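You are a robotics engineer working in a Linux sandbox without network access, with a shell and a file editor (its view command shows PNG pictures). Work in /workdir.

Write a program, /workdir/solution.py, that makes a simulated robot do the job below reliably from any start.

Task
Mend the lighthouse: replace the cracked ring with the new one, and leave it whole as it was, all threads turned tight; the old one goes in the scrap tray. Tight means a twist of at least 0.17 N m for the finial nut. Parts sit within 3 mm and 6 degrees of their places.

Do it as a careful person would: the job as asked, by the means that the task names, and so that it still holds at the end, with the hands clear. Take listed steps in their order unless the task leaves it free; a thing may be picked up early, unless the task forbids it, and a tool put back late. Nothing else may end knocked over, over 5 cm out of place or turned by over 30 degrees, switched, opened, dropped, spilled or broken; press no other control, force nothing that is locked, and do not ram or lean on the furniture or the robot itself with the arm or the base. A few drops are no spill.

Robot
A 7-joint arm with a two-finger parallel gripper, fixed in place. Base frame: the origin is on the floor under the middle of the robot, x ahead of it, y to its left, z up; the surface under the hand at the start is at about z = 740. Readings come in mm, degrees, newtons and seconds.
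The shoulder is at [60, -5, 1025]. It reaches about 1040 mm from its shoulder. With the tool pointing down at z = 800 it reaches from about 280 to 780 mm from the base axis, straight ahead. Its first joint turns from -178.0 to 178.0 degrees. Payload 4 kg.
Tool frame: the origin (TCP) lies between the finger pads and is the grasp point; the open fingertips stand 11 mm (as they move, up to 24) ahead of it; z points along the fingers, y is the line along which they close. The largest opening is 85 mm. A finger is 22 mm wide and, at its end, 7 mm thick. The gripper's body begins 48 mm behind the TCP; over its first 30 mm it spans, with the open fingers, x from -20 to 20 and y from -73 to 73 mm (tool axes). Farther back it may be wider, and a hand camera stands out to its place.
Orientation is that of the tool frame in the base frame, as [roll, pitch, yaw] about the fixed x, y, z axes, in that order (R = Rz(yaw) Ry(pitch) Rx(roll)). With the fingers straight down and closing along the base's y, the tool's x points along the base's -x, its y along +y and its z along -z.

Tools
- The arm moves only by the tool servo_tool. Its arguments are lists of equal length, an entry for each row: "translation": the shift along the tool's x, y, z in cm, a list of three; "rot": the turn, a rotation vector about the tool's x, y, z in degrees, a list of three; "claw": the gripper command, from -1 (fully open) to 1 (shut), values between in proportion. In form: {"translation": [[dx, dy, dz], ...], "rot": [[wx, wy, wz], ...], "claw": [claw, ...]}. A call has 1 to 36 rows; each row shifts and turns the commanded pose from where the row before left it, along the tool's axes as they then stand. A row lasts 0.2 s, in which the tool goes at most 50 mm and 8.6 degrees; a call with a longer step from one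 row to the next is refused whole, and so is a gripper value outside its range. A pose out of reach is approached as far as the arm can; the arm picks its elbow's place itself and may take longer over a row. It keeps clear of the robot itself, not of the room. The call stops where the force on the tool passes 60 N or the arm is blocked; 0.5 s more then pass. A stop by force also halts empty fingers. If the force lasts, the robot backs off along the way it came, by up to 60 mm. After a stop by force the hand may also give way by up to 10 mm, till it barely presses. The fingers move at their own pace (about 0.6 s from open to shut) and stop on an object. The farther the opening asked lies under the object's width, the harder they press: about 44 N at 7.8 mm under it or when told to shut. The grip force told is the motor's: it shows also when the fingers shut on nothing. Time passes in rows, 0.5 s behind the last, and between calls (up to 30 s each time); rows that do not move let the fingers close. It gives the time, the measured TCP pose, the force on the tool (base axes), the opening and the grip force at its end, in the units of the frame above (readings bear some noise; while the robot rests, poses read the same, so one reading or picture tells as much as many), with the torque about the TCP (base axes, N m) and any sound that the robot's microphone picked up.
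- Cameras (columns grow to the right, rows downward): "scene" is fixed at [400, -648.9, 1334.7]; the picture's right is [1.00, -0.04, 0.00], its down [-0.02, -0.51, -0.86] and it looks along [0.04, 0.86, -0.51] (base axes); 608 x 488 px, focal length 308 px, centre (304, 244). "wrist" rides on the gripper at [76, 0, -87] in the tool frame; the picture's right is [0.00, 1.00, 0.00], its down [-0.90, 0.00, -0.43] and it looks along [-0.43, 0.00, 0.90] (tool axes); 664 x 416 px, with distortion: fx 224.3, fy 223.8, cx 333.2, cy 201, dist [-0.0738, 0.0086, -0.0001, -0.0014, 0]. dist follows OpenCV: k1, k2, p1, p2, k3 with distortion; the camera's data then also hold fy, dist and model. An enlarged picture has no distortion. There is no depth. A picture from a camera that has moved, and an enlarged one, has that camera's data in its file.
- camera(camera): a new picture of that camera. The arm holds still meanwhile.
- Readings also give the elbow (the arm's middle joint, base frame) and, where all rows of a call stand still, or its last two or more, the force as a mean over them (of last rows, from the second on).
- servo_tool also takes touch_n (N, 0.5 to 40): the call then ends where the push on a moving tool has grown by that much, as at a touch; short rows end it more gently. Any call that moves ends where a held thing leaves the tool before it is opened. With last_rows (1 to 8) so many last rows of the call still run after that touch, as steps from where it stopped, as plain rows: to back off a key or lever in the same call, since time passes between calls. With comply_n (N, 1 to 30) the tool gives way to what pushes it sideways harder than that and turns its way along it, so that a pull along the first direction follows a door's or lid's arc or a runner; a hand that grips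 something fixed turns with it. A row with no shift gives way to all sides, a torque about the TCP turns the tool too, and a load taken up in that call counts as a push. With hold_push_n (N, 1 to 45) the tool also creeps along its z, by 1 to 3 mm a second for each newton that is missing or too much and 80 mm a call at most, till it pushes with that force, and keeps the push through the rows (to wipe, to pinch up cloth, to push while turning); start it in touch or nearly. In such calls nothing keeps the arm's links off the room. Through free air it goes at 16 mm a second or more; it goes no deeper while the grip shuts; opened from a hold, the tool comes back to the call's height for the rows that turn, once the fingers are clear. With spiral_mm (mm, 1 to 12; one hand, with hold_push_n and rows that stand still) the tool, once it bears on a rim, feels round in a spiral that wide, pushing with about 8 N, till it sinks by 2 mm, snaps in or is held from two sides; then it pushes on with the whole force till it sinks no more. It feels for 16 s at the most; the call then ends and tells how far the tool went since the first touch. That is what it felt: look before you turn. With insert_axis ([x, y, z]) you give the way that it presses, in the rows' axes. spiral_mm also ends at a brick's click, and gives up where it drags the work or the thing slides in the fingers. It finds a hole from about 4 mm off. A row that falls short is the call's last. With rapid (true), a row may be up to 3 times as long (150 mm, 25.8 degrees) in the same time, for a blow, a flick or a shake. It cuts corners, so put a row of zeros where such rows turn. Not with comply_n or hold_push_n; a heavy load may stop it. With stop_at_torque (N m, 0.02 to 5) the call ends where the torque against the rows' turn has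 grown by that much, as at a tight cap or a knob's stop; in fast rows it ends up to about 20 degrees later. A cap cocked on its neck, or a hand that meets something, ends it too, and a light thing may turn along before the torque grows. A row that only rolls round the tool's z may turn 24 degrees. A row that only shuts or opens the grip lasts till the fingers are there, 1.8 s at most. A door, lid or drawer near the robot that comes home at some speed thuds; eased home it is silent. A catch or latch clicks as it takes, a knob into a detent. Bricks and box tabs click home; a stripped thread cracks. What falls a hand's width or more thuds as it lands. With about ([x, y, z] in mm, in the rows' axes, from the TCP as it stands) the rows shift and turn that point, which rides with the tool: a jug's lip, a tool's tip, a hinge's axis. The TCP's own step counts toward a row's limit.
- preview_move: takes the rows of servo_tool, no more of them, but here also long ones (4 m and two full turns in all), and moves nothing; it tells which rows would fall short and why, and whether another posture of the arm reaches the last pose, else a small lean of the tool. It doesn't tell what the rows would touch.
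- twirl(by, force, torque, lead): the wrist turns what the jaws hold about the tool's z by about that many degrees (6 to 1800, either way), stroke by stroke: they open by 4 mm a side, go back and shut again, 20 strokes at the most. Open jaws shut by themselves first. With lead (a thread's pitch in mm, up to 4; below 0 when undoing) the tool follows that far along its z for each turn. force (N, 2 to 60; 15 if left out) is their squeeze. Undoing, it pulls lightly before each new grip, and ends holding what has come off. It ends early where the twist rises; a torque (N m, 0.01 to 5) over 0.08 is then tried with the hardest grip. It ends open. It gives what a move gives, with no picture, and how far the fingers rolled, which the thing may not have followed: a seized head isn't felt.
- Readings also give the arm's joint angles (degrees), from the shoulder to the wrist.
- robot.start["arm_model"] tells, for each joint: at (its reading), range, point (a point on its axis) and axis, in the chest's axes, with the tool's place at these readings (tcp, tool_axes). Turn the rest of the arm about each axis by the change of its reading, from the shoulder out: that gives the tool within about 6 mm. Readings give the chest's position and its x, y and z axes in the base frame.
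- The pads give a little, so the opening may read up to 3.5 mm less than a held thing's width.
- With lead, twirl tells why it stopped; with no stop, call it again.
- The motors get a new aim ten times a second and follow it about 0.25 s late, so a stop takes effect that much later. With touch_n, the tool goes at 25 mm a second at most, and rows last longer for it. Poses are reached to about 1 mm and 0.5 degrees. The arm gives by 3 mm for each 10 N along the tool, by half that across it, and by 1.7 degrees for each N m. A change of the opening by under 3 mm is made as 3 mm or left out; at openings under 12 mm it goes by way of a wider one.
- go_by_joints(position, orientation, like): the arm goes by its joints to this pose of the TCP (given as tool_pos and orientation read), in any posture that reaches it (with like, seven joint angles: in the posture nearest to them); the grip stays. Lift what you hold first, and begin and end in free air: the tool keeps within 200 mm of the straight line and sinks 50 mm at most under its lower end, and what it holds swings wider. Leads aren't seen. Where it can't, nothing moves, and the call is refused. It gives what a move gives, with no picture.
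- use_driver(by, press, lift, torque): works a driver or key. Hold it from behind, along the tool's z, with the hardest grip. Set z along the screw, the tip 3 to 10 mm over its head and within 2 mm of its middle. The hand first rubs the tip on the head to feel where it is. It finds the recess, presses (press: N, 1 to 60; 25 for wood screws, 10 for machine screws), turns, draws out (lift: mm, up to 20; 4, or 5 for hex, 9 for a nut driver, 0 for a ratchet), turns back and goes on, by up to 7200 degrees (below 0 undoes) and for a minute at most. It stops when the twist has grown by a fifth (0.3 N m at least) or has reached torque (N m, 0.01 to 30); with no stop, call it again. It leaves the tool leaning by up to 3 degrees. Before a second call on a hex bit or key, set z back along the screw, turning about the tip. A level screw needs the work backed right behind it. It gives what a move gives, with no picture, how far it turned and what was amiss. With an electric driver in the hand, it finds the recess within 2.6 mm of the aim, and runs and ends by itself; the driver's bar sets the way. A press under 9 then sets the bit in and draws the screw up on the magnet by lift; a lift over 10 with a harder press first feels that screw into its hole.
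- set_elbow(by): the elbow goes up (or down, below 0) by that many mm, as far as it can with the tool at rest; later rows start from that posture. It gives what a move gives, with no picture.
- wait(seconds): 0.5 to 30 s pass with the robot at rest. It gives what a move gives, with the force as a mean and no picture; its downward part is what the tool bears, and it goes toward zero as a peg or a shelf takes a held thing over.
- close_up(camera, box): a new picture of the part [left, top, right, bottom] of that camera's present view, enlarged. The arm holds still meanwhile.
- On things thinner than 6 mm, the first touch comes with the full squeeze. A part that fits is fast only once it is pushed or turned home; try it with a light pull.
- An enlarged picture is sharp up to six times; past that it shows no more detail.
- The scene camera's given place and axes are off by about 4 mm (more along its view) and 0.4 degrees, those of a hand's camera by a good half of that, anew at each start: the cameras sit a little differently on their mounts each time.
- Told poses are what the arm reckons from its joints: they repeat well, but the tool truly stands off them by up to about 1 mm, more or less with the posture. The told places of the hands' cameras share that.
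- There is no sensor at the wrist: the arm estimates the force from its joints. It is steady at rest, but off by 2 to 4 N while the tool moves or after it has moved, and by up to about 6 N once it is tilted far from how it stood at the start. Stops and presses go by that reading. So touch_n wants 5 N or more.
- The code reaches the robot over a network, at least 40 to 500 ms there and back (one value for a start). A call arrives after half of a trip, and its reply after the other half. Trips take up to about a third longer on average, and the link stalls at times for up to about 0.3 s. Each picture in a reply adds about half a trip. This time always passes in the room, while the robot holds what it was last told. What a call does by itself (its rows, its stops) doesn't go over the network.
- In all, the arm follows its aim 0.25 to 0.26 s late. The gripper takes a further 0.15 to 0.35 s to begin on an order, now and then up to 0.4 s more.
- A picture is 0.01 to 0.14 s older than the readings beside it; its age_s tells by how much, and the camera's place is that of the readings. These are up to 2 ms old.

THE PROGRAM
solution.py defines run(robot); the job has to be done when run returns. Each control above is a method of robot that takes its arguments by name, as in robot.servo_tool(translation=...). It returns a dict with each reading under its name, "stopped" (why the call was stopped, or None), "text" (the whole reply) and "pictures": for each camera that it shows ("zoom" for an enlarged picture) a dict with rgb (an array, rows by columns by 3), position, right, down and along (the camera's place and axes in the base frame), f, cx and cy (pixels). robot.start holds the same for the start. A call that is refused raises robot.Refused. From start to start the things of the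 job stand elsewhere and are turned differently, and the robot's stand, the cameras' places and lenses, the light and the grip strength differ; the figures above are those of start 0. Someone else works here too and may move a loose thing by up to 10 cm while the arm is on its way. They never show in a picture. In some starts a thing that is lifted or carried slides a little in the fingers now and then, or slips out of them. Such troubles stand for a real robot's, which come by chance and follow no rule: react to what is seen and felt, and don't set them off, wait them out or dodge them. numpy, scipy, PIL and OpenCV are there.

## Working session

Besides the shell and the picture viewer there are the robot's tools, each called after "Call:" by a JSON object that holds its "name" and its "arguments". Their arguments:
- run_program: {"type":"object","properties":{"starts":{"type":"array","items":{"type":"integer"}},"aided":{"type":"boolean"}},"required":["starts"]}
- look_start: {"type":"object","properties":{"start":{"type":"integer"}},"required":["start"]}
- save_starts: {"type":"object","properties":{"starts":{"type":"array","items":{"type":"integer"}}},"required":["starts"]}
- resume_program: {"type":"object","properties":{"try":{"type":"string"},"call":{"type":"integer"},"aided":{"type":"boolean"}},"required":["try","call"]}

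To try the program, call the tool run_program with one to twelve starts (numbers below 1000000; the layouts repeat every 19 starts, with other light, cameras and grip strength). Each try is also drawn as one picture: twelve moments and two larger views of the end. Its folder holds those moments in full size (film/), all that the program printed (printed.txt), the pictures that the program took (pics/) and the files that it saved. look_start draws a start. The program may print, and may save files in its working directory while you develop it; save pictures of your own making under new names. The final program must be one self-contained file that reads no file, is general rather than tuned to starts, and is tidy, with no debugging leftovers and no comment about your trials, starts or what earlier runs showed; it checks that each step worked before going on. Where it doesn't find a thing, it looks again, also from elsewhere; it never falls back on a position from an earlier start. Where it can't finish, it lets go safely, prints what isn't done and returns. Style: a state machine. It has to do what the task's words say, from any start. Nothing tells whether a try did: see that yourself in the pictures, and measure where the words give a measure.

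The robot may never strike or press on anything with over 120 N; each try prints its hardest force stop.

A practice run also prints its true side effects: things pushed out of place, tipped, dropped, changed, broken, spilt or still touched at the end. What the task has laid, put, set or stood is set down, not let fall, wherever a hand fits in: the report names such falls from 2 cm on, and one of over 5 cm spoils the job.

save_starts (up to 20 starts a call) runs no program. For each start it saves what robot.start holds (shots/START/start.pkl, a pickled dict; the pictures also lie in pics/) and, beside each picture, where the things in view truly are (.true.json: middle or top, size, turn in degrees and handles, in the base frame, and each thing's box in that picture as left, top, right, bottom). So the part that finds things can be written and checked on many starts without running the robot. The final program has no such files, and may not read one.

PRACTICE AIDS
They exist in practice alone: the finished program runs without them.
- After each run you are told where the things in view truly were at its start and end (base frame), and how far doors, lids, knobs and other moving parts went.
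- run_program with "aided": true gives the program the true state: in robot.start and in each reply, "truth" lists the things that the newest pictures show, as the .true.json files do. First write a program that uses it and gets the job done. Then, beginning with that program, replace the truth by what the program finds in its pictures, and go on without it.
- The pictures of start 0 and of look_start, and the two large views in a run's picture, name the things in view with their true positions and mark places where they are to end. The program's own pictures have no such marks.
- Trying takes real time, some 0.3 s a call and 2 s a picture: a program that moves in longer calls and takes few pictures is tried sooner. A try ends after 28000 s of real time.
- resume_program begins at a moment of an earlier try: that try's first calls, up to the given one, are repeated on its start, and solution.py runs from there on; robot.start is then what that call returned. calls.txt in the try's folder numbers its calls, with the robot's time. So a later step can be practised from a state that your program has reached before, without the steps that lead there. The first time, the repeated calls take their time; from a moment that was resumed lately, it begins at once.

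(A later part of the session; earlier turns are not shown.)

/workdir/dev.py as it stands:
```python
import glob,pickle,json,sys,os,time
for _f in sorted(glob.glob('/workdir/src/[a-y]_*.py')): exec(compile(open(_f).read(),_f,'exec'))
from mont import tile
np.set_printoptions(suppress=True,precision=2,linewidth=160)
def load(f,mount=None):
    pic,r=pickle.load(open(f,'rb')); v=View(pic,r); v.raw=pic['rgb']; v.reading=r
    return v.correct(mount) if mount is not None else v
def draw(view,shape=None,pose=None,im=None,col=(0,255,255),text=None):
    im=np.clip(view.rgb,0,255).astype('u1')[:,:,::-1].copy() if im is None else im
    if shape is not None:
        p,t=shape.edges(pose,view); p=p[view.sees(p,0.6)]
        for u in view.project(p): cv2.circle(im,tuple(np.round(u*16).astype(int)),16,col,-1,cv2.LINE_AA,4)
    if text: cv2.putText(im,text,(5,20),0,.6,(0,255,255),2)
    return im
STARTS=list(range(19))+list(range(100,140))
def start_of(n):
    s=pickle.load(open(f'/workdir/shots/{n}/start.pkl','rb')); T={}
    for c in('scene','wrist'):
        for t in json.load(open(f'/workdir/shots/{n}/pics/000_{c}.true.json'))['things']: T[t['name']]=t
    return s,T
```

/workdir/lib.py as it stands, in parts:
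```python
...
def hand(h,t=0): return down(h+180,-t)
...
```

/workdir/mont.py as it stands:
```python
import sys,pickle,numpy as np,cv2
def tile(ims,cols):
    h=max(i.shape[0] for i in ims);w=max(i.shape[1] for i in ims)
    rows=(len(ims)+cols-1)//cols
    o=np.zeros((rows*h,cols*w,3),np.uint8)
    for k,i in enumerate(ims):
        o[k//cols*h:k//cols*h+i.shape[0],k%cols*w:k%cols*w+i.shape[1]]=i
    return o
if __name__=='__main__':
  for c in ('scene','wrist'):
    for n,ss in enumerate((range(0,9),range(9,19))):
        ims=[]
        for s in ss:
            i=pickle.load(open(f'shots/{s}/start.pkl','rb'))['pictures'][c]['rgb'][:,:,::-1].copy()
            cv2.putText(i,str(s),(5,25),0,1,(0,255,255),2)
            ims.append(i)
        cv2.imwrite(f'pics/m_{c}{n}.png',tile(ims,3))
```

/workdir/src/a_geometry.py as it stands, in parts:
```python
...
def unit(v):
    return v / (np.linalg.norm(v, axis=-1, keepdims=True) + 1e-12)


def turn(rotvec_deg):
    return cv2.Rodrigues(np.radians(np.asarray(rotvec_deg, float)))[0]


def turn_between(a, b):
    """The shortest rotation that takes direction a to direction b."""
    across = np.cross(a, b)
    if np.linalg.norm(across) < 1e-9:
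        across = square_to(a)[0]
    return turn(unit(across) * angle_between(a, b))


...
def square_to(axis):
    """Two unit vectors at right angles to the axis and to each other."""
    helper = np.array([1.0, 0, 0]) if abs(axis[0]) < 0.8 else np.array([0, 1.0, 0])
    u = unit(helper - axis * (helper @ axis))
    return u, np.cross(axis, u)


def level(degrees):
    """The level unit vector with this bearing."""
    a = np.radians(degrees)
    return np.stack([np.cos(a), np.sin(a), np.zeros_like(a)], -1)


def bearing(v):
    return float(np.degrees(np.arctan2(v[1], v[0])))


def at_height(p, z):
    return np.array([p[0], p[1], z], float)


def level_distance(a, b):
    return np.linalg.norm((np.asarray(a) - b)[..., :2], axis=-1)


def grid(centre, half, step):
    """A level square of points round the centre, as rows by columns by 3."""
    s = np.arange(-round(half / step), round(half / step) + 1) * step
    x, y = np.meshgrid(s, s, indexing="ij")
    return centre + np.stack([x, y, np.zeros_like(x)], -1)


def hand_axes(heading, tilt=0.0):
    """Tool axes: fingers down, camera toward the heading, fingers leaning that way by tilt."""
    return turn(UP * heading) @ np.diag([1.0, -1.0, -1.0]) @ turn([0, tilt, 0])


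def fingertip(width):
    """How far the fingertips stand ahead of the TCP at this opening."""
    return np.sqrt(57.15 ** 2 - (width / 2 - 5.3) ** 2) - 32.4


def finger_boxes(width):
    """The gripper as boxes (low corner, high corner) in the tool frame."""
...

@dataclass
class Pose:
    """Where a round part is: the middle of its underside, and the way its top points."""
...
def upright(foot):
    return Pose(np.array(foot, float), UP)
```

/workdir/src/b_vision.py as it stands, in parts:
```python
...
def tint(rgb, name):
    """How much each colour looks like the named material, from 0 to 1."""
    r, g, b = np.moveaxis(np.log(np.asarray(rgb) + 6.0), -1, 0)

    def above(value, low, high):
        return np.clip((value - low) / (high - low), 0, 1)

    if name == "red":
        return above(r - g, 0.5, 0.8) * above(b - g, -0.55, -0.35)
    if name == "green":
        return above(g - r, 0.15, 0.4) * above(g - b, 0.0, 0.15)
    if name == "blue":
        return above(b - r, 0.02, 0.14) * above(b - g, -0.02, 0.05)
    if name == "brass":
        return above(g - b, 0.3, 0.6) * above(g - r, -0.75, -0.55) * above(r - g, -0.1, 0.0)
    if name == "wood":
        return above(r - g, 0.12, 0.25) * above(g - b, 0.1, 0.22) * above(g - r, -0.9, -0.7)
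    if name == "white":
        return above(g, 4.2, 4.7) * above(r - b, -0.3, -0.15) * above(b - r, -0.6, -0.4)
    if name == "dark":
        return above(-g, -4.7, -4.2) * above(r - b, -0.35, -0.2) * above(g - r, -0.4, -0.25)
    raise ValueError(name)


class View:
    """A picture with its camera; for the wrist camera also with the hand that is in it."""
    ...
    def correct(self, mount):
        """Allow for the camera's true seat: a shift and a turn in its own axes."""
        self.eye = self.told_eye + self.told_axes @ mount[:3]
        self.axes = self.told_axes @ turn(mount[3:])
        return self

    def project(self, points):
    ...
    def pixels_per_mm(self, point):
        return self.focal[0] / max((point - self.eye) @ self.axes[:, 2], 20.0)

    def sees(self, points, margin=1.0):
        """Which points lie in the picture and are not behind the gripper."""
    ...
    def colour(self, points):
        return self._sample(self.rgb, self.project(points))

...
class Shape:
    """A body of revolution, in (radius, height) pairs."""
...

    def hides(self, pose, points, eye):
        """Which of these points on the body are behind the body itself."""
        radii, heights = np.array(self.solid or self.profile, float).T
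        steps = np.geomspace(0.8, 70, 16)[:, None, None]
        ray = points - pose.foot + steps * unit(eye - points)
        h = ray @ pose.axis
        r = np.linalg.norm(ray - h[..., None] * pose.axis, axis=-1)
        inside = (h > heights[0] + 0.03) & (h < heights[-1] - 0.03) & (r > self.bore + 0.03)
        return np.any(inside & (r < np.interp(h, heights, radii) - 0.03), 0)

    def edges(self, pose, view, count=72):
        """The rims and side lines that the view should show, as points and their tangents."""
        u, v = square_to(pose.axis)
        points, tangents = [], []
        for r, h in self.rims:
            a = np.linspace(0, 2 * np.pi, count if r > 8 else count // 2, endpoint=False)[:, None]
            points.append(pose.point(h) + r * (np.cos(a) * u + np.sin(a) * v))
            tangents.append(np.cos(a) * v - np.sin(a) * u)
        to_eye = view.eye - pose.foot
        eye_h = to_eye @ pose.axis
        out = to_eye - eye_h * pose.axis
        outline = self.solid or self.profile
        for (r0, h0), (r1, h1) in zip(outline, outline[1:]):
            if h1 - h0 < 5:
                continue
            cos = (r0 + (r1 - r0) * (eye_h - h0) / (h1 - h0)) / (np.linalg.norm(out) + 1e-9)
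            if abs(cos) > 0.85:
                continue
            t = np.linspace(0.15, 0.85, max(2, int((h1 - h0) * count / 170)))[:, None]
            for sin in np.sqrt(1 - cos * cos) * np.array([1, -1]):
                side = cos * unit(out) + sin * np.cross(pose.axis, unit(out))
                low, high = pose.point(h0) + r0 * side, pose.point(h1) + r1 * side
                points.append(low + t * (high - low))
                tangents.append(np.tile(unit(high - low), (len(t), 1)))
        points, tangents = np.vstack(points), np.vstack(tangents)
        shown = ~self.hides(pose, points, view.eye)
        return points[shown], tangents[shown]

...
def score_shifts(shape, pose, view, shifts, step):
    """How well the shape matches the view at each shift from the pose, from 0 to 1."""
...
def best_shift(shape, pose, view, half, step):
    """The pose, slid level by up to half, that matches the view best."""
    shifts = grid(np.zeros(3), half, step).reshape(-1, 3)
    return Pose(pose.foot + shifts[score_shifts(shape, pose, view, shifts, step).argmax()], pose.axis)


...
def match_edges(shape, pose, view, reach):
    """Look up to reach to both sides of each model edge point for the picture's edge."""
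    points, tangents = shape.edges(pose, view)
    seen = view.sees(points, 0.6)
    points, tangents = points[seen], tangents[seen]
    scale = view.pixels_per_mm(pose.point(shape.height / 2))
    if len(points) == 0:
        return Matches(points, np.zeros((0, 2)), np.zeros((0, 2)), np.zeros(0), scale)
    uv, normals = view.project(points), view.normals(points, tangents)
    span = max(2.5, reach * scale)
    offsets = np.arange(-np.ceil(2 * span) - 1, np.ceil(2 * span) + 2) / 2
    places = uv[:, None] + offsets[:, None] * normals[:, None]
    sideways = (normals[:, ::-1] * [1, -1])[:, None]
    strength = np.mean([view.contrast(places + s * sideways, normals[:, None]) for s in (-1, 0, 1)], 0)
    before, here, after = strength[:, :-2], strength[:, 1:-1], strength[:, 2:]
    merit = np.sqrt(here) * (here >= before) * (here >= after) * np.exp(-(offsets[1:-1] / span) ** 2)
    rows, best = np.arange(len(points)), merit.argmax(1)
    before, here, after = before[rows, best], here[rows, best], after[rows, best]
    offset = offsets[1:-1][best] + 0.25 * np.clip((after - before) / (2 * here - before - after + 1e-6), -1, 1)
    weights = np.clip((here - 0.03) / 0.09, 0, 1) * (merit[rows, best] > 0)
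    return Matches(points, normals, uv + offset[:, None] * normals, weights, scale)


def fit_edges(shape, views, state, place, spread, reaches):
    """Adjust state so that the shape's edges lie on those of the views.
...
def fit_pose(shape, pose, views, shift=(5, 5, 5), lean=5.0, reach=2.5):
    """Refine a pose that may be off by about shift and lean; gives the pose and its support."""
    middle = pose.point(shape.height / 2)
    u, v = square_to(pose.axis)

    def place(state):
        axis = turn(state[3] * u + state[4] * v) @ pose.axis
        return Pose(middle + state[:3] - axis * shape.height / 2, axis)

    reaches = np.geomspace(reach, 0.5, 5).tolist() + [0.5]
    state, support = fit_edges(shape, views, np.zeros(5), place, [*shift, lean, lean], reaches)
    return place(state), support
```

View /workdir/pics/a.png

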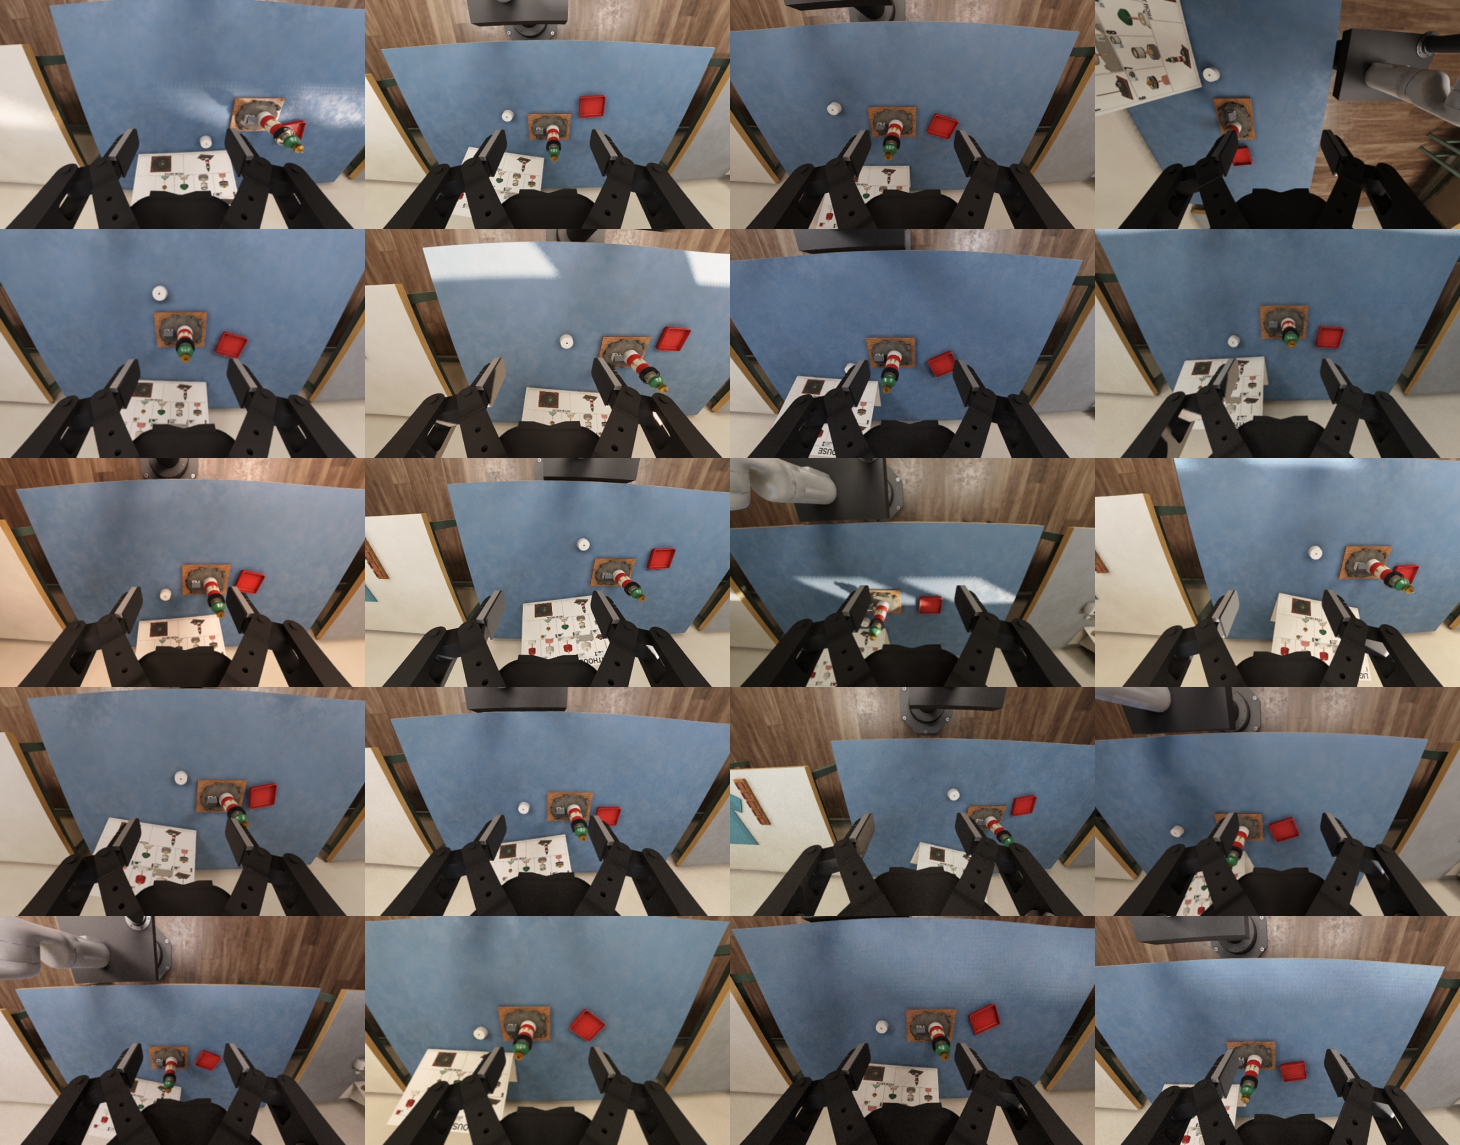

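```bash
cd /workdir && cat > src/c_kit.py <<'E'
# ------------------------------------------------------------------------------- the kit

BORE = 3.4              # radius of the hole through the parts
ROD_TOP = 199.0         # over the bench, as are the seats
THREAD_PITCH = 1.25
THREAD_LEAD_IN = 3.0    # how far the nut drops over the rod before it has to be turned
TRAY_SIZE = (110.0, 100.0)
TRAY_FLOOR, TRAY_RIM = 4.0, 22.0
ROD_TILT = 39.0         # leaning so, the hand clears the rod and the camera looks down the hole


def ring_shape(foot, top, material):
    return Shape([(foot, 0), (top, 26)], [(foot, 0), (top, 26), (BORE, 0), (BORE, 26)],
                 [(9, 26, material), (17, 26, material), (9, 0, material), (17, 0, material),
                  ((foot + top) / 2, 13, material)], BORE)


ROD_TIP = Shape([(3, 0), (3, 8), (2, 9)], [(3, 8), (2, 9)], [(1, 9, "brass")])
RING = ring_shape(25, 23, "white")
BAND = ring_shape(23, 21, "red")
GALLERY = Shape([(29, 0), (29, 18), (9.5, 18.1), (9.5, 29), (8, 31)],
                [(29, 0), (BORE, 0), (29, 18), (27, 18.3), (8, 31), (BORE, 31)],
                [(23, 10, "dark"), (29, 5, "dark"), (18, 0, "dark"), (6, 31, "brass")], BORE,
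                [(29, 0), (29, 10), (9.5, 10.1), (9.5, 29), (8, 31)])
GLASS = Shape([(19, 0), (19, 26)], [(r, h) for r in (19, 15.4) for h in (0, 3, 23, 26)],
              [(17.2, 26, "brass"), (17.2, 0, "brass"), (19, 24.5, "brass"), (19, 1.5, "brass")], 15.4,
              [(19, 0), (19, 3), (0, 3.1), (0, 22.9), (19, 23), (19, 26)])
ROOF = Shape([(22, 0), (22, 8), (6, 20)], [(22, 0), (BORE, 0), (22, 8), (BORE, 20)],
             [(18, 11, "green"), (12, 15.5, "green"), (22, 4, "green"), (14, 0, "green")], BORE)
NUT = Shape([(7, 0), (7, 3.5), (12.5, 5.5), (12.5, 14.3), (4, 17.5), (2, 24)],
            [(7, 0), (12.5, 5.5), (12.5, 14.3), (4, 17.5), (2, 24)],
            [(9, 15.6, "brass"), (12.5, 10, "brass"), (10, 4.6, "brass")])
CROWN = Shape(ROOF.profile[:2] + [(r, h + 20) for r, h in NUT.profile],
              [(22, 0), (22, 8)] + [(r, h + 20) for r, h in NUT.rims[1:]],
              [(19, 10.3, "green"), (22, 4, "green"), (9, 35.6, "brass")])
STRIPES = [(28, 46, "white"), (26, 69, "red"), (24, 95, "white"), (22, 117, "red"),
           (29, 142, "dark"), (20, 179, "green")]


@dataclass(eq=False)
class Part:
    name: str
    shape: Shape
    seat: float                 # height of its foot in the finished tower
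    wall: tuple                 # the heights between which the fingers may take it
    gap: float = 2.5            # how far the fingers stay over what it stands on
    tilt: float = ROD_TILT      # of the hand that takes it to and from the rod
    squeeze: float = 8.0        # the opening asked lies this far under its width
    pose: Pose = None           # where it was last seen

    @property
    def width(self):
        return 2 * self.shape.radius


def kit():
    return (Part("cracked ring", RING, 82, (0, 26), gap=4),
            Part("new ring", RING, 82, (0, 26), gap=4),
            Part("narrow band", BAND, 108, (0, 26), gap=4),
            Part("lamp gallery", GALLERY, 134, (0, 18)),
            Part("lantern glass", GLASS, 144, (0, 26), gap=11, squeeze=4),
            Part("lantern roof", ROOF, 170, (0, 8), gap=2),
            Part("finial nut", NUT, 190, (5.5, 14.3), tilt=0))


E
cat > src/d_arm.py <<'E'
# ------------------------------------------------------------------------------- the arm

class Trouble(Exception):
    """A step did not work; the message says how."""


class Slipped(Trouble):
    """The part has left the fingers."""


class Chain:
    """The arm's joints, for judging how easily it reaches a pose of the hand."""

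    def __init__(self, start):
        model = start["arm_model"]
        chest, origin = np.array(start["chest axes"]).T, np.array(start["chest position"])
        self.rest, self.limits = np.array(model["at"]), np.array(model["range"])
        self.points = np.array(model["point"]) @ chest.T + origin
        self.hinges = unit(np.array(model["axis"]) @ chest.T)
        self.tcp = chest @ model["tcp"] + origin
        self.axes = chest @ np.array(model["tool_axes"]).T
        self.shoulder = self.points[1]

    def outward(self, point):
        return bearing(point - self.shoulder)

    def _forward(self, angles):
        rotation, shift, points, hinges = np.eye(3), np.zeros(3), [], []
        for point, hinge, angle in zip(self.points, self.hinges, angles - self.rest):
            points.append(rotation @ point + shift)
            hinges.append(rotation @ hinge)
            rotation = rotation @ turn(hinge * angle)
            shift = points[-1] - rotation @ point
        return rotation @ self.tcp + shift, rotation @ self.axes, np.array(points), np.array(hinges)

    def posture(self, tcp, axes):
        """Joint angles with the elbow up, and the degrees left to the nearest joint limit."""
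        outward = self.outward(tcp - 300 * axes[:, 2])
        angles = np.array([outward, 25, 0, 90, 0, 65, wrap(heading_of(axes) - outward)])
        for _ in range(30):
            at, facing, points, hinges = self._forward(angles)
            miss = np.r_[(tcp - at) / 300, np.radians(rotvec(axes @ facing.T)), -np.radians(angles[2])]
            if np.abs(miss).max() < 2e-3:
                angles = wrap(angles)
                return angles, np.min([angles - self.limits[:, 0], self.limits[:, 1] - angles])
            slopes = np.vstack([np.cross(hinges, at - points).T / 300, hinges.T, np.eye(7)[2]])
            step = np.linalg.solve(slopes.T @ slopes + 1e-3 * np.eye(7), slopes.T @ miss)
            angles = angles + np.degrees(step * min(1, 0.3 / np.abs(step).max()))
        return wrap(angles), -90.0


class Arm:
    """Moves, grips and pictures, in the base frame."""

    def __init__(self, robot):
        self.robot = robot
        self.reading = robot.start
        self.chain = Chain(robot.start)
        self.first_view = View(robot.start["pictures"]["wrist"], robot.start)
        self.mount = np.zeros(6)
        self.opening = self.width
        self.least_width = 0.0
        self.aim = self.tcp, self.axes

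    @property
    def tcp(self):
        return np.array(self.reading["tool_pos"], float)

    @property
    def axes(self):
        return Rotation.from_euler("xyz", self.reading["orientation"], degrees=True).as_matrix()

    @property
    def width(self):
        return float(self.reading["width"])

    def _call(self, control, **arguments):
        try:
            reply = getattr(self.robot, control)(**arguments)
        except self.robot.Refused as refusal:
            raise Trouble(f"{control} was refused: {refusal}") from None
        if "tool_pos" in reply:
            self.reading = reply
        return reply

    def _check_hold(self):
        if self.least_width and (self.width < self.least_width or self.reading["grip_force"] < 4):
            self.least_width = 0.0
            self.aim = self.tcp, self.axes
            raise Slipped("it slipped out of the fingers")

    def _rows(self, shifts, turns, **options):
        claw = float(np.clip(1 - 2 * self.opening / 85, -1, 1))
        return self._call("servo_tool", translation=(np.array(shifts) / 10).tolist(),
                          rot=np.array(turns).tolist(), claw=[claw] * len(shifts), **options)["stopped"]

    def move(self, tcp, axes=None, speed=150.0, touch=None):
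        """Go straight to the pose. With touch (N), stop at a touch and tell if there was one."""
        start, facing = self.aim
        axes = facing if axes is None else axes
        way, swing = tcp - start, rotvec(facing.T @ axes)
        count = int(max(np.linalg.norm(way) / (0.2 * speed), np.linalg.norm(swing) / 7)) + 1
        shifts = [way @ facing @ turn(swing * i / count) / count for i in range(count)]
        for first in range(0, count, 36):
            rows = shifts[first:first + 36]
            stopped = self._rows(rows, [swing / count] * len(rows), **({"touch_n": touch} if touch else {}))
            self._check_hold()
            if stopped and touch and "as much as was asked" in stopped:
                self.aim = start + unit(way) * ((self.tcp - start) @ unit(way)), axes
                return True
            if stopped:
                self.aim = self.tcp, self.axes
                raise Trouble(stopped)
        self._arrive(tcp, axes)
        return False

    def _arrive(self, tcp, axes):
        if np.linalg.norm(self.tcp - tcp) > 6 or np.linalg.norm(rotvec(axes.T @ self.axes)) > 4:
            self.aim = self.tcp, self.axes
            raise Trouble("the hand fell short of its pose")
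        self.aim = tcp, axes

    def shift(self, by, **options):
        return self.move(self.aim[0] + by, **options)

    def rise_to(self, height, speed=150.0):
        if height > self.aim[0][2] + 1:
            self.move(at_height(self.aim[0], height), speed=speed)

    def settle(self, point_in_tool, target, within=0.35):
        """Nudge the hand until a point that rides with it is at the target."""
        for _ in range(6):
            miss = target - self.tcp - self.axes @ point_in_tool
            if np.linalg.norm(miss * [1, 1, 0.5]) < within:
                return
            self.shift(0.7 * miss)

    def feel_down(self, expected, lowest, touch=6.0):
        """Go down until the hand is borne, and tell if it was; an early touch has to repeat."""
        before = np.inf
        while self.move(at_height(self.aim[0], lowest), speed=15, touch=touch):
            if self.tcp[2] < expected + 1.5 or self.tcp[2] > before - 1.0:
                return True
            before = self.tcp[2]
        return False

    def swing(self, tcp, axes):
        """Go by the joints, in free air, and end with the elbow up."""
        reply = self._call("go_by_joints", position=tcp.tolist(), like=self.chain.posture(tcp, axes)[0].tolist(),
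                           orientation=Rotation.from_matrix(axes).as_euler("xyz", degrees=True).tolist())
        self._check_hold()
        if reply["stopped"]:
            self.aim = self.tcp, self.axes
            raise Trouble(reply["stopped"])
        self._arrive(tcp, axes)

    def open_to(self, opening):
        self.least_width = 0.0
        self.opening = min(opening, 85.0)
        self._rows([np.zeros(3)], [np.zeros(3)])

    def grip(self, width, squeeze):
        """Close on something of about this width, and tell if it is there."""
        self.open_to(width - squeeze - 2)
        if width - 5.5 < self.width < width + 2.5 and self.reading["grip_force"] > 8:
            self.least_width = self.opening + 1
        return self.least_width > 0

    def twirl(self, **arguments):
        """Gives the degrees that the fingers rolled, and why they stopped."""
        self.least_width = 0.0
        reply = self._call("twirl", **arguments)
        self.opening = self.width
        self.aim = self.tcp, self.axes
        return reply.get("fingers rolled", 0.0), reply["stopped"] or ""

    def pause(self, seconds):
        self._call("wait", seconds=seconds)

    def look(self):
        picture = self._call("camera", camera="wrist")["pictures"]["wrist"]
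        return View(picture, self.reading).correct(self.mount)

    def look_closely(self, point, size):
        """An enlarged wrist picture that shows at least size across, round the point."""
        view = self.first_view
        tcp, axes, _ = view.hand
        point = tcp + axes @ ((point - self.tcp) @ self.axes)
        middle, half = view.project(point), max(size / 2 * view.pixels_per_mm(point), 24)
        box = np.clip([middle - half, middle + half + 1], 0, view.rgb.shape[1::-1]).astype(int)
        if np.any(box[1] - box[0] < 16):
            raise Trouble("the place is out of the camera's view")
        picture = self._call("close_up", camera="wrist", box=box.ravel().tolist())["pictures"]["zoom"]
        return View(picture, self.reading).correct(self.mount)

    def look_from_the_room(self):
        return View(self._call("camera", camera="scene")["pictures"]["scene"])


E
python - <<'E'
import re
p='/workdir/src/a_geometry.py'; s=open(p).read()
s=s.replace('''def turn_between(a, b):''','''def rotvec(rotation):
    return Rotation.from_matrix(rotation).as_rotvec(degrees=True)


def wrap(degrees):
    return (degrees + 180) % 360 - 180


def turn_between(a, b):''')
s=s.replace('''def fingertip(width):''','''def heading_of(axes):
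    return bearing(axes[:, 1]) + 90


def fingertip(width):''')
s=s.replace('''@dataclass
class Pose:''','''def hand_points(width):
    """Points all through the fingers, the gripper's body and its camera, in the tool frame."""
    boxes = [*finger_boxes(width), ([60, -14, -115], [97, 14, -85]), ([-56, -20, -121], [-35, 20, -83]),
             ([-37, -37, -220], [37, 37, -100]), ([37, -25, -165], [80, 25, -145])]
    blocks = [np.meshgrid(*[np.linspace(a, b, int((b - a) / 20) + 2) for a, b in zip(low, high)])
              for low, high in boxes]
    return np.vstack([np.stack(block, -1).reshape(-1, 3) for block in blocks])


@dataclass
class Pose:''')
open(p,'w').write(s)
p='/workdir/src/b_vision.py'; s=open(p).read()
s=s.replace('''        outline = self.solid or self.profile
        for (r0, h0), (r1, h1) in zip(outline, outline[1:]):''','''        for (r0, h0), (r1, h1) in zip(self.profile, self.profile[1:]):''')
open(p,'w').write(s)
E
cat > v4.py <<'E'
from dev import *
s,T=start_of(0); ch=Chain(s); print(ch.shoulder,ch.limits.tolist(),heading_of(hand_axes(33,39)),len(hand_points(50)))
print(sorted({round(start_of(n)[0]['chest position'][2]) for n in STARTS}))
t=time.time();k=0
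for tilt,z in((39,765),(39,985),(39,1060),(0,765),(0,1000),(55,765),(-35,768)):
    print('tilt',tilt,'z',z)
    for r in (300,350,400,450,500,600,700,780):
        print('  ',r,' '.join('%4d'%ch.posture(at_height(ch.shoulder,z)+[r,0,0],hand_axes(h,tilt))[1] for h in range(0,181,15))); k+=13
print((time.time()-t)/k)
E
python v4.py
```

```text
[  60.1    -5.51 1025.  ] [[-175.0, 175.0], [-126.0, 126.0], [-175.0, 175.0], [2.0, 145.0], [-175.0, 175.0], [-117.0, 117.0], [-175.0, 175.0]] 32.99999999999999 659
[1025]
tilt 39 z 765
   300  -31  -24  -14   -4    4   -1    6    9    9    7    3    0   -4
   350  -16  -13   -6    2   -3    8   14   15   14   10    6    0   -4
   400   -6   -4    1   -4    7   17   21   21   18   14    8    1   -4
   450    2    0   -4    6   18   25   27   26   22   17   10    2   -4
   500   11   -2    5   18   28   33   34   31   27   21   13    4   -4
   600   30   13   31   43   48   49   45   31   14  -90  -90  -90  -90
   700   50   51   58   65   60   43   13  -90  -90  -90  -90  -90  -90
   780   65   64   61   51   31  -90  -90  -90  -90  -90  -90  -90  -90
tilt 39 z 985
   300   -3   -1    3    9   16   24   31   29   23   17    9    2   -4
   350    1    3    8   14   22   30   38   32   26   19   11    3   -4
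   400    8    9   14   21   29   38   38   30   22   15   10    4   -4
   450   14   16   21   28   37   46   36   27   17   10    3    0   -4
   500   22   24   29   36   45   45   33   22   12    2   -6  -13  -16
   600   39   41   46   54   53   39   25    9  -90  -90  -90  -90  -90
   700   59   61   67   61   45   27  -90  -90  -90  -90  -90  -90  -90
   780   64   61   53   39    8  -90  -90  -90  -90  -90  -90  -90  -90
tilt 39 z 1060
   300    9   10   14   19   25   32   28   22   17   12    8    3   -4
   350   13   14   18   24   31   36   28   21   14    9    4    1   -4
   400   18   19   24   30   37   37   28   19   11    4    0   -4   -5
   450   24   25   30   36   45   37   26   17    7    0   -8  -13  -14
   500   31   32   37   44   48   36   24   13    1   -9  -22  -90  -90
   600   47   49   54   58   44   30   15   -5  -90  -90  -90  -90  -90
   700   67   69   67   52   36    9  -90  -90  -90  -90  -90  -90  -90
   780   55   52   43   26  -90  -90  -90  -90  -90  -90  -90  -90  -90
tilt 0 z 765
   300   11   11   11   11   11   11   11   11   11   11   11    8   -3
   350   20   20   20   20   20   20   20   20   20   20   20    8   -3
   400   29   29   29   29   29   29   29   29   29   29   24    9   -4
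   450   39   39   39   39   39   39   39   39   39   39   24    9   -4
   500   49   49   49   49   49   49   49   49   49   39   24    9   -4
   600   63   63   63   63   63   63   63   63   54   39   24    9   -4
   700   32   32   32   32   32   32   32   32   33   33   24    9   -4
   780  -90  -90  -90  -90  -90  -90  -90  -90  -90  -90  -90  -90  -90
tilt 0 z 1000
   300   31   31   31   31   31   31   31   31   31   31   23    8   -3
   350   39   39   39   39   39   39   39   39   39   38   23    8   -3
   400   47   47   47   47   47   47   47   47   47   39   24    9   -4
   450   46   46   46   46   46   46   46   46   46   39   24    9   -4
   500   43   43   43   43   43   43   43   43   43   39   24    9   -4
   600   31   31   31   31   31   31   31   31   31   31   24    9   -4
   700  -90  -90  -90  -90  -90  -90  -90  -90  -90  -90  -90  -90  -90
   780  -90  -90  -90  -90  -90  -90  -90  -90  -90  -90  -90  -90  -90
tilt 55 z 765
   300  -90  -25  -13   -1    9   -3    1    5    6    5    2    0   -4
   350  -29  -18   -7    3    2    0    7   11   11    9    5    0   -4
   400  -14  -10    0    9   -4    7   13   16   15   13    8    1   -4
   450   -5   -2    6    0    3   14   20   22   21   14    5   -1   -4
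   500    3    4    2   -1   12   21   26   28   16    2  -90  -90  -90
   600   20   -3    3   17   29   37   32   13  -90  -90  -90  -90  -90
   700   39    6   21   36   47   39  -90  -90  -90  -90  -90  -90  -90
   780   56   19   40   54   36  -90  -90  -90  -90  -90  -90  -90  -90
tilt -35 z 768
   300   44   43   41   37   32   25   18   11    2   -5  -14  -21  -25
   350   45   46   49   47   41   34   27   18   10    2   -5  -11  -13
   400   37   38   41   46   51   44   36   27   18   10    3   -2   -4
   450   29   30   34   39   47   54   45   36   27   18   11    6   -4
   500   18   20   25   32   40   49   55   45   36   27   20   16   -4
   600  -90  -90  -90    1   21   35   49   61   56   47   39   35   -3
   700  -90  -90  -90  -90  -90  -90   20   45   61   66   61   56    5
   780  -90  -90  -90  -90  -90  -90  -90  -90   30   48   60   42   -2
0.0015838159309638725
```

```bash
cd /workdir && python - <<'E'
p='/workdir/src/d_arm.py'; s=open(p).read()
s=s.replace('''"""Joint angles with the elbow up, and the degrees left to the nearest joint limit."""''','''"""Joint angles with the elbow up, and the degrees left to a joint's limit or a straight wrist."""''')
s=s.replace('''                return angles, np.min([angles - self.limits[:, 0], self.limits[:, 1] - angles])''','''                return angles, min(*(angles - self.limits[:, 0]), *(self.limits[:, 1] - angles), abs(angles[5]))''')
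open(p,'w').write(s)
p='/workdir/src/b_vision.py'; s=open(p).read()
s=s.replace('''    def hides(self, pose, points, eye):''','''    def lowest(self, axis, up=UP):
        """The height of the body's lowest point over its foot."""
        cos = np.clip(axis @ up, -1, 1)
        return min(h * cos - r * np.sqrt(1 - cos * cos) for r, h in self.profile)

    def middle(self, pose):
        return pose.point(self.height / 2)

    def resting(self, place, axis):
        """The pose with this axis whose middle is over the place and that touches it."""
        return Pose(at_height(place - axis * self.height / 2, place[2] - self.lowest(axis)), axis)

    def points(self, pose):
        u, v = square_to(pose.axis)
        a = np.linspace(0, 2 * np.pi, 12, endpoint=False)[:, None]
        return np.vstack([pose.point(h) + r * (np.cos(a) * u + np.sin(a) * v) for r, h in self.profile])

    def hides(self, pose, points, eye):''')
s=s.replace('''    middle = pose.point(shape.height / 2)
    u, v''','''    middle = shape.middle(pose)
    u, v''').replace("view.pixels_per_mm(pose.point(shape.height / 2))","view.pixels_per_mm(shape.middle(pose))")
s=s.replace('''    if name == "blue":
        return above(b - r, 0.02, 0.14) * above(b - g, -0.02, 0.05)
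''','')
s=s.replace('''above(r - g, 0.5, 0.8) * above(b - g, -0.55, -0.35)''','''above(r - g, 0.3, 0.7) * above(2 * (b - g) + (r - g), 0.0, 0.3)''')
s=s.replace('''above(g - r, 0.15, 0.4) * above(g - b, 0.0, 0.15)''','''above(g - r, 0.03, 0.25) * above(g - b, 0.02, 0.14)''')
s=s.replace('''    if name == "wood":
        return above(r - g, 0.12, 0.25) * above(g - b, 0.1, 0.22) * above(g - r, -0.9, -0.7)
''','')
s=s.replace('''above(g, 4.2, 4.7) * above(r - b, -0.3, -0.15) * above(b - r, -0.6, -0.4)''','''above(g, 4.0, 4.6) * above(r - b, -0.2, -0.05) * above(b - r, -0.75, -0.55)''')
open(p,'w').write(s)
E
cat > src/e_find.py <<'E'
# ------------------------------------------------------------------------ finding things

def peaks(score, cells, apart, count):
    """The best-scoring cells that lie at least apart from each other, with their scores."""
    score, cells, found = score.ravel().copy(), cells.reshape(-1, 3), []
    while len(found) < count and score.max() > 0:
        best = score.argmax()
        found.append((cells[best], float(score[best])))
        score[level_distance(cells, cells[best]) < apart] = 0
    return found


def tower_guesses(views, shoulder, bench):
    """Places on the bench over which the views show the tower's stripes."""
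    cells = grid(at_height(shoulder, bench), 900, 5)
    score = np.zeros(cells.shape[:2])
    for view in views:
        facing = unit((view.eye - cells) * [1, 1, 0])
        stripes = [ndimage.maximum_filter(tint(view.colour(points), material) * view.sees(points), 3)
                   for r, h, material in STRIPES for points in [cells + r * facing + h * UP]]
        score += np.prod(0.15 + 0.85 * np.array(stripes), 0)
    reach = level_distance(cells, shoulder)
    score = ndimage.gaussian_filter(score, 1.5) * (reach > 280) * (reach < 850)
    return [place for place, merit in peaks(score, cells, 60, 3) if merit > 0.03]


def calibrate(views, guess):
    """Find the roof's foot and the wrist camera's true seat together, from views all round."""
    first = np.r_[guess, np.zeros(6)]
    spread = np.array([20, 20, 10, 3, 3, 3, 0.3, 0.3, 0.3])
    sighted = [view.project(CROWN.middle(best_shift(CROWN, upright(guess), view.correct(first[3:]), 14, 1.0)))
               for view in views]

    def place(state):
        for view in views:
            view.correct(state[3:])
        return upright(state[:3])

    def misses(state):
        middle = CROWN.middle(place(state))
        off = [2 * (view.project(middle) - uv) / view.pixels_per_mm(middle) for view, uv in zip(views, sighted)]
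        return np.r_[np.concatenate(off), (state - first) / spread]

    state = least_squares(misses, first, loss="soft_l1").x
    state, support = fit_edges(CROWN, views, state, place, spread, [2, 1.5, 1, 1, 0.8, 0.8])
    return state[:3], state[3:], support


def tray_in(view, near, reach):
    """The red tray on the bench within reach of near: its middle, its bearing and its merit."""
    step, side = 2.5, np.mean(TRAY_SIZE)
    cells = grid(near + 0.7 * TRAY_RIM * UP, reach + 90, step)
    red = np.where(view.sees(cells, 3), tint(view.colour(cells), "red") - 0.5, 0).astype(np.float32)
    patch, best = grid(np.zeros(3), 90, step), (near, 0.0, -1.0)
    for yaw in np.arange(0, 90, 5.0):
        out = np.maximum(np.abs(patch @ level(yaw)), np.abs(patch @ level(yaw + 90))) - side / 2
        inside, rim, around = out < 0, (out < 0) & (out > -8), (out > 1) & (out < 10)
        kernel = 0.5 * inside / inside.sum() + 0.5 * rim / rim.sum() - around / around.sum()
        score = cv2.filter2D(red, -1, kernel.astype(np.float32), borderType=cv2.BORDER_CONSTANT)
        if score.max() > best[2]:
            best = at_height(cells.reshape(-1, 3)[score.argmax()], near[2]), yaw, float(score.max())
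    return best


def part_guesses(shape, view, cells):
    """Of these bench cells, those where the view looks most like the shape standing or lying."""
    above = cells + 0.8 * shape.height * UP
    ring = 0.75 * shape.radius * level(np.arange(0, 360, 45.0))
    material = shape.patches[0][2]
    cells = cells[view.sees(above) & (tint(view.colour(above[:, None] + ring), material).mean(1) > 0.25)]
    if len(cells) == 0:
        return []
    score = np.zeros(len(cells))
    tiles = np.unique(cells[:, :2] // 120, axis=0, return_inverse=True)[1].ravel()
    for tile in range(tiles.max() + 1):
        here = tiles == tile
        middle = cells[here].mean(0)
        for axis in [UP, *level(np.arange(0, 360, 45.0))]:
            merit = score_shifts(shape, shape.resting(middle, axis), view, cells[here] - middle, 4)
            score[here] = np.maximum(score[here], merit)
    return [place for place, merit in peaks(score, cells, 40, 4) if merit > 0.15]


def crossing(views, points):
    """The point nearest to the lines of sight from each view through its point."""
    rays = [unit(point - view.eye) for view, point in zip(views, points)]
    planes = [np.eye(3) - np.outer(ray, ray) for ray in rays]
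    return np.linalg.solve(sum(planes), sum(plane @ point for plane, point in zip(planes, points)))


def any_pose(shape, place, views):
    """The pose, however turned, that a thing near this place has in two views, and its support."""
    axes = [UP, -UP] + [np.cos(np.radians(lean)) * UP + np.sin(np.radians(lean)) * level(way)
                        for lean, step in ((22, 60), (45, 30), (68, 24), (90, 15), (112, 24), (140, 30), (160, 60))
                        for way in np.arange(0, 360, float(step))]
    shifts = grid(np.zeros(3), 27, 3).reshape(-1, 3)
    rated = []
    for axis in axes:
        pose = shape.resting(place, axis)
        scores = [score_shifts(shape, pose, view, shifts, 3) for view in views]
        middle = crossing(views, [shape.middle(pose) + shifts[score.argmax()] for score in scores])
        rated.append((sum(score.max() for score in scores), Pose(middle - axis * shape.height / 2, axis)))
    tried = rated[:2] + sorted(rated[2:], key=lambda entry: -entry[0])[:10]
    fits = [fit_pose(shape, fit_pose(shape, pose, views, lean=15, reach=4)[0], views, reach=1.5)
            for _, pose in tried]
    return max(fits, key=lambda fit: fit[1])


E
cat > v5.py <<'E'
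from dev import *
bad=0
for n in STARTS:
    s,T=start_of(n); c=np.array([*T['tower foot']['centre'][:2],740.])
    views=[View(s['pictures']['scene']),View(s['pictures']['wrist'],s)]
    t=time.time(); g=tower_guesses(views,np.array([60,0,1025.]),740)
    tr=T.get('scrap tray'); tc=at_height(tr.get('top') or tr['centre'],740); p,y,m=tray_in(views[1],c,350)
    print(n,[round(float(level_distance(x,c))) for x in g],round(time.time()-t,1),'tray',round(float(level_distance(p,tc))),round(m,2),end=' | ' if n%2==0 else '\n')
E
python v5.py
```

```text
0 [15] 0.9 tray 3 0.65 | 1 [10] 0.9 tray 2 0.7
2 [13] 0.9 tray 9 0.69 | 3 [16] 0.9 tray 10 0.67
4 [29, 102, 187] 0.8 tray 5 0.5 | 5 [20] 0.8 tray 16 0.49
6 [10] 0.8 tray 6 0.72 | 7 [6] 0.9 tray 5 0.69
8 [17] 0.8 tray 348 0.26 | 9 [20] 0.9 tray 17 0.62
10 [6] 0.8 tray 10 0.71 | 11 [9] 0.9 tray 5 0.62
12 [24] 0.8 tray 11 0.63 | 13 [12] 0.8 tray 4 0.27
14 [17] 0.8 tray 4 0.67 | 15 [28, 39] 0.8 tray 5 0.51
16 [5] 0.8 tray 8 0.51 | 17 [17] 0.8 tray 6 0.68
18 [15] 0.9 tray 7 0.73 | 100 [14, 92] 0.8 tray 14 0.4 | 101 [10] 0.8 tray 2 0.78
102 [17] 0.8 tray 8 0.72 | 103 [20, 46] 0.9 tray 280 0.26
104 [10] 0.8 tray 6 0.6 | 105 [4] 0.9 tray 10 0.72
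106 [6] 0.8 tray 8 0.62 | 107 [10] 0.9 tray 3 0.75
108 [10] 0.8 tray 11 0.52 | 109 [13] 0.8 tray 17 0.7
110 [6] 0.8 tray 12 0.55 | Traceback (most recent call last):
  File "/workdir/v5.py", line 7, in <module>
    tr=T.get('scrap tray'); tc=at_height(tr.get('top') or tr['centre'],740); p,y,m=tray_in(views[1],c,350)
                                         ^^^^^^
AttributeError: 'NoneType' object has no attribute 'get'
```

```bash
cd /workdir && python - <<'E'
p='/workdir/src/e_find.py'; s=open(p).read()
s=s.replace('''    cells = grid(near + 0.7 * TRAY_RIM * UP, reach + 90, step)
    red = np.where(view.sees(cells, 3), tint(view.colour(cells), "red") - 0.5, 0).astype(np.float32)
''','''    cells = grid(near, reach + 90, step)
    red = np.min([np.where(view.sees(layer, 3), tint(view.colour(layer), "red") - 0.5, 0)
                  for layer in (cells + 2 * UP, cells + (TRAY_RIM - 1) * UP)], 0).astype(np.float32)
''').replace("best = at_height(cells.reshape(-1, 3)[score.argmax()], near[2]), yaw","best = cells.reshape(-1, 3)[score.argmax()], yaw")
open(p,'w').write(s)
E
cat > v5.py <<'E'
from dev import *
MM=pickle.load(open('mounts.pkl','rb'))
for n in STARTS[30:]:
    s,T=start_of(n); c=np.array([*T['tower foot']['centre'][:2],740.])
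    views=[View(s['pictures']['scene']),View(s['pictures']['wrist'],s)]
    g=tower_guesses(views,np.array([60,0,1025.]),740)
    print(n,[round(float(level_distance(x,c))) for x in g],end=' | ')
print()
ims=[]
for n in MM:
    s,T=start_of(n); c=np.array([*T['tower foot']['centre'][:2],740.])
    tr=T.get('scrap tray'); tc=at_height(tr.get('top') or tr['centre'],740); rc=at_height(T['ring']['centre'],740) if 'ring' in T else None
    print(n,end=' ')
    for f in('survey','near'):
        v=load(f'runs/009_start{n}/{f}.pkl',MM[n][3:]); p,y,m=tray_in(v,c,350)
        print('tray',(p-tc)[:2].round(1),round((y-tr['yaw']+45)%90-45),round(m,2),end=' ')
    v=load(f'runs/009_start{n}/survey.pkl',MM[n][3:]); cells=grid(c,450,4).reshape(-1,3); cells=cells[level_distance(cells,c)>60]
    t=time.time(); g=part_guesses(RING,v,cells); print('ring',[round(float(level_distance(x,rc))) for x in g] if rc is not None else g,round(time.time()-t,1))
    im=draw(v,text=str(n))
    for i,x in enumerate(g): cv2.circle(im,tuple(v.project(x+13*UP).astype(int)),20,(0,0,255) if i==0 else (255,0,255),1)
    ims.append(cv2.resize(im,None,fx=.6,fy=.6,interpolation=cv2.INTER_AREA))
print(tr)
cv2.imwrite('pics/a.png',tile(ims,4))
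E
python v5.py
```

```text
111 [10, 56] | 112 [14] | 113 [5] | 114 [21] | 115 [20] | 116 [15] | 117 [17] | 118 [19] | 119 [6] | 120 [26, 39, 161] | 121 [9] | 122 [11] | 123 [6] | 124 [17] | 125 [12] | 126 [20] | 127 [13] | 128 [20] | 129 [20] | 130 [20] | 131 [29, 37] | 132 [4] | 133 [10] | 134 [20] | 135 [25] | 136 [15, 55] | 137 [9] | 138 [21] | 139 [14] | 
0 tray [1.5 0. ] 1 0.4 tray [ 91.5 -12.5] -9 0.18 ring [535, 396, 364, 530] 4.2
1 tray [ 1.5 -1.5] 3 0.68 tray [ 14. -14.] -22 0.2 ring [1, 502, 458, 343] 3.7
3 tray [-0.5  4.5] 0 0.42 tray [ 42. -78.] 35 0.17 ring [1, 300, 280, 301] 3.8
4 tray [-0.5 -2. ] 1 0.61 tray [ 24.5 -49.5] -4 0.18 ring [2, 353, 449, 384] 10.0
5 tray [1. 3.] -1 0.82 tray [-1.5  3. ] -1 0.54 ring [4, 285, 243, 243] 3.1
7 tray [-2.  -1.5] -1 0.67 tray [  8.  -31.5] 24 0.19 ring [436, 422, 1, 426] 2.7
8 tray [-0.5 -3. ] 1 0.68 tray [-18. -18.] -9 0.19 ring [2, 272, 89, 302] 3.5
9 tray [ 1.5 -1. ] 1 0.85 tray [-1.   1.5] 1 0.47 ring [4, 553, 515, 542] 3.6
11 tray [-2.5 -2.5] 3 0.76 tray [-2.5 -5. ] 3 0.34 ring [3, 297, 244, 146] 3.4
13 tray [-3.  1.] 2 0.66 tray [ 12.  -16.5] 22 0.2 ring [4, 347, 305, 249] 4.7
15 tray [-1.   1.5] 0 0.59 tray [ 16.5 -66. ] 0 0.19 ring [0, 262, 125, 157] 3.9
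17 tray [ 0.  -3.5] -1 0.59 tray [ 57.5 -11. ] -21 0.17 ring [1, 312, 395, 441] 10.5
{'name': 'scrap tray', 'top': [595.0, 282.0, 744.0], 'size': [104.0, 94.0], 'yaw': -79.0}
```

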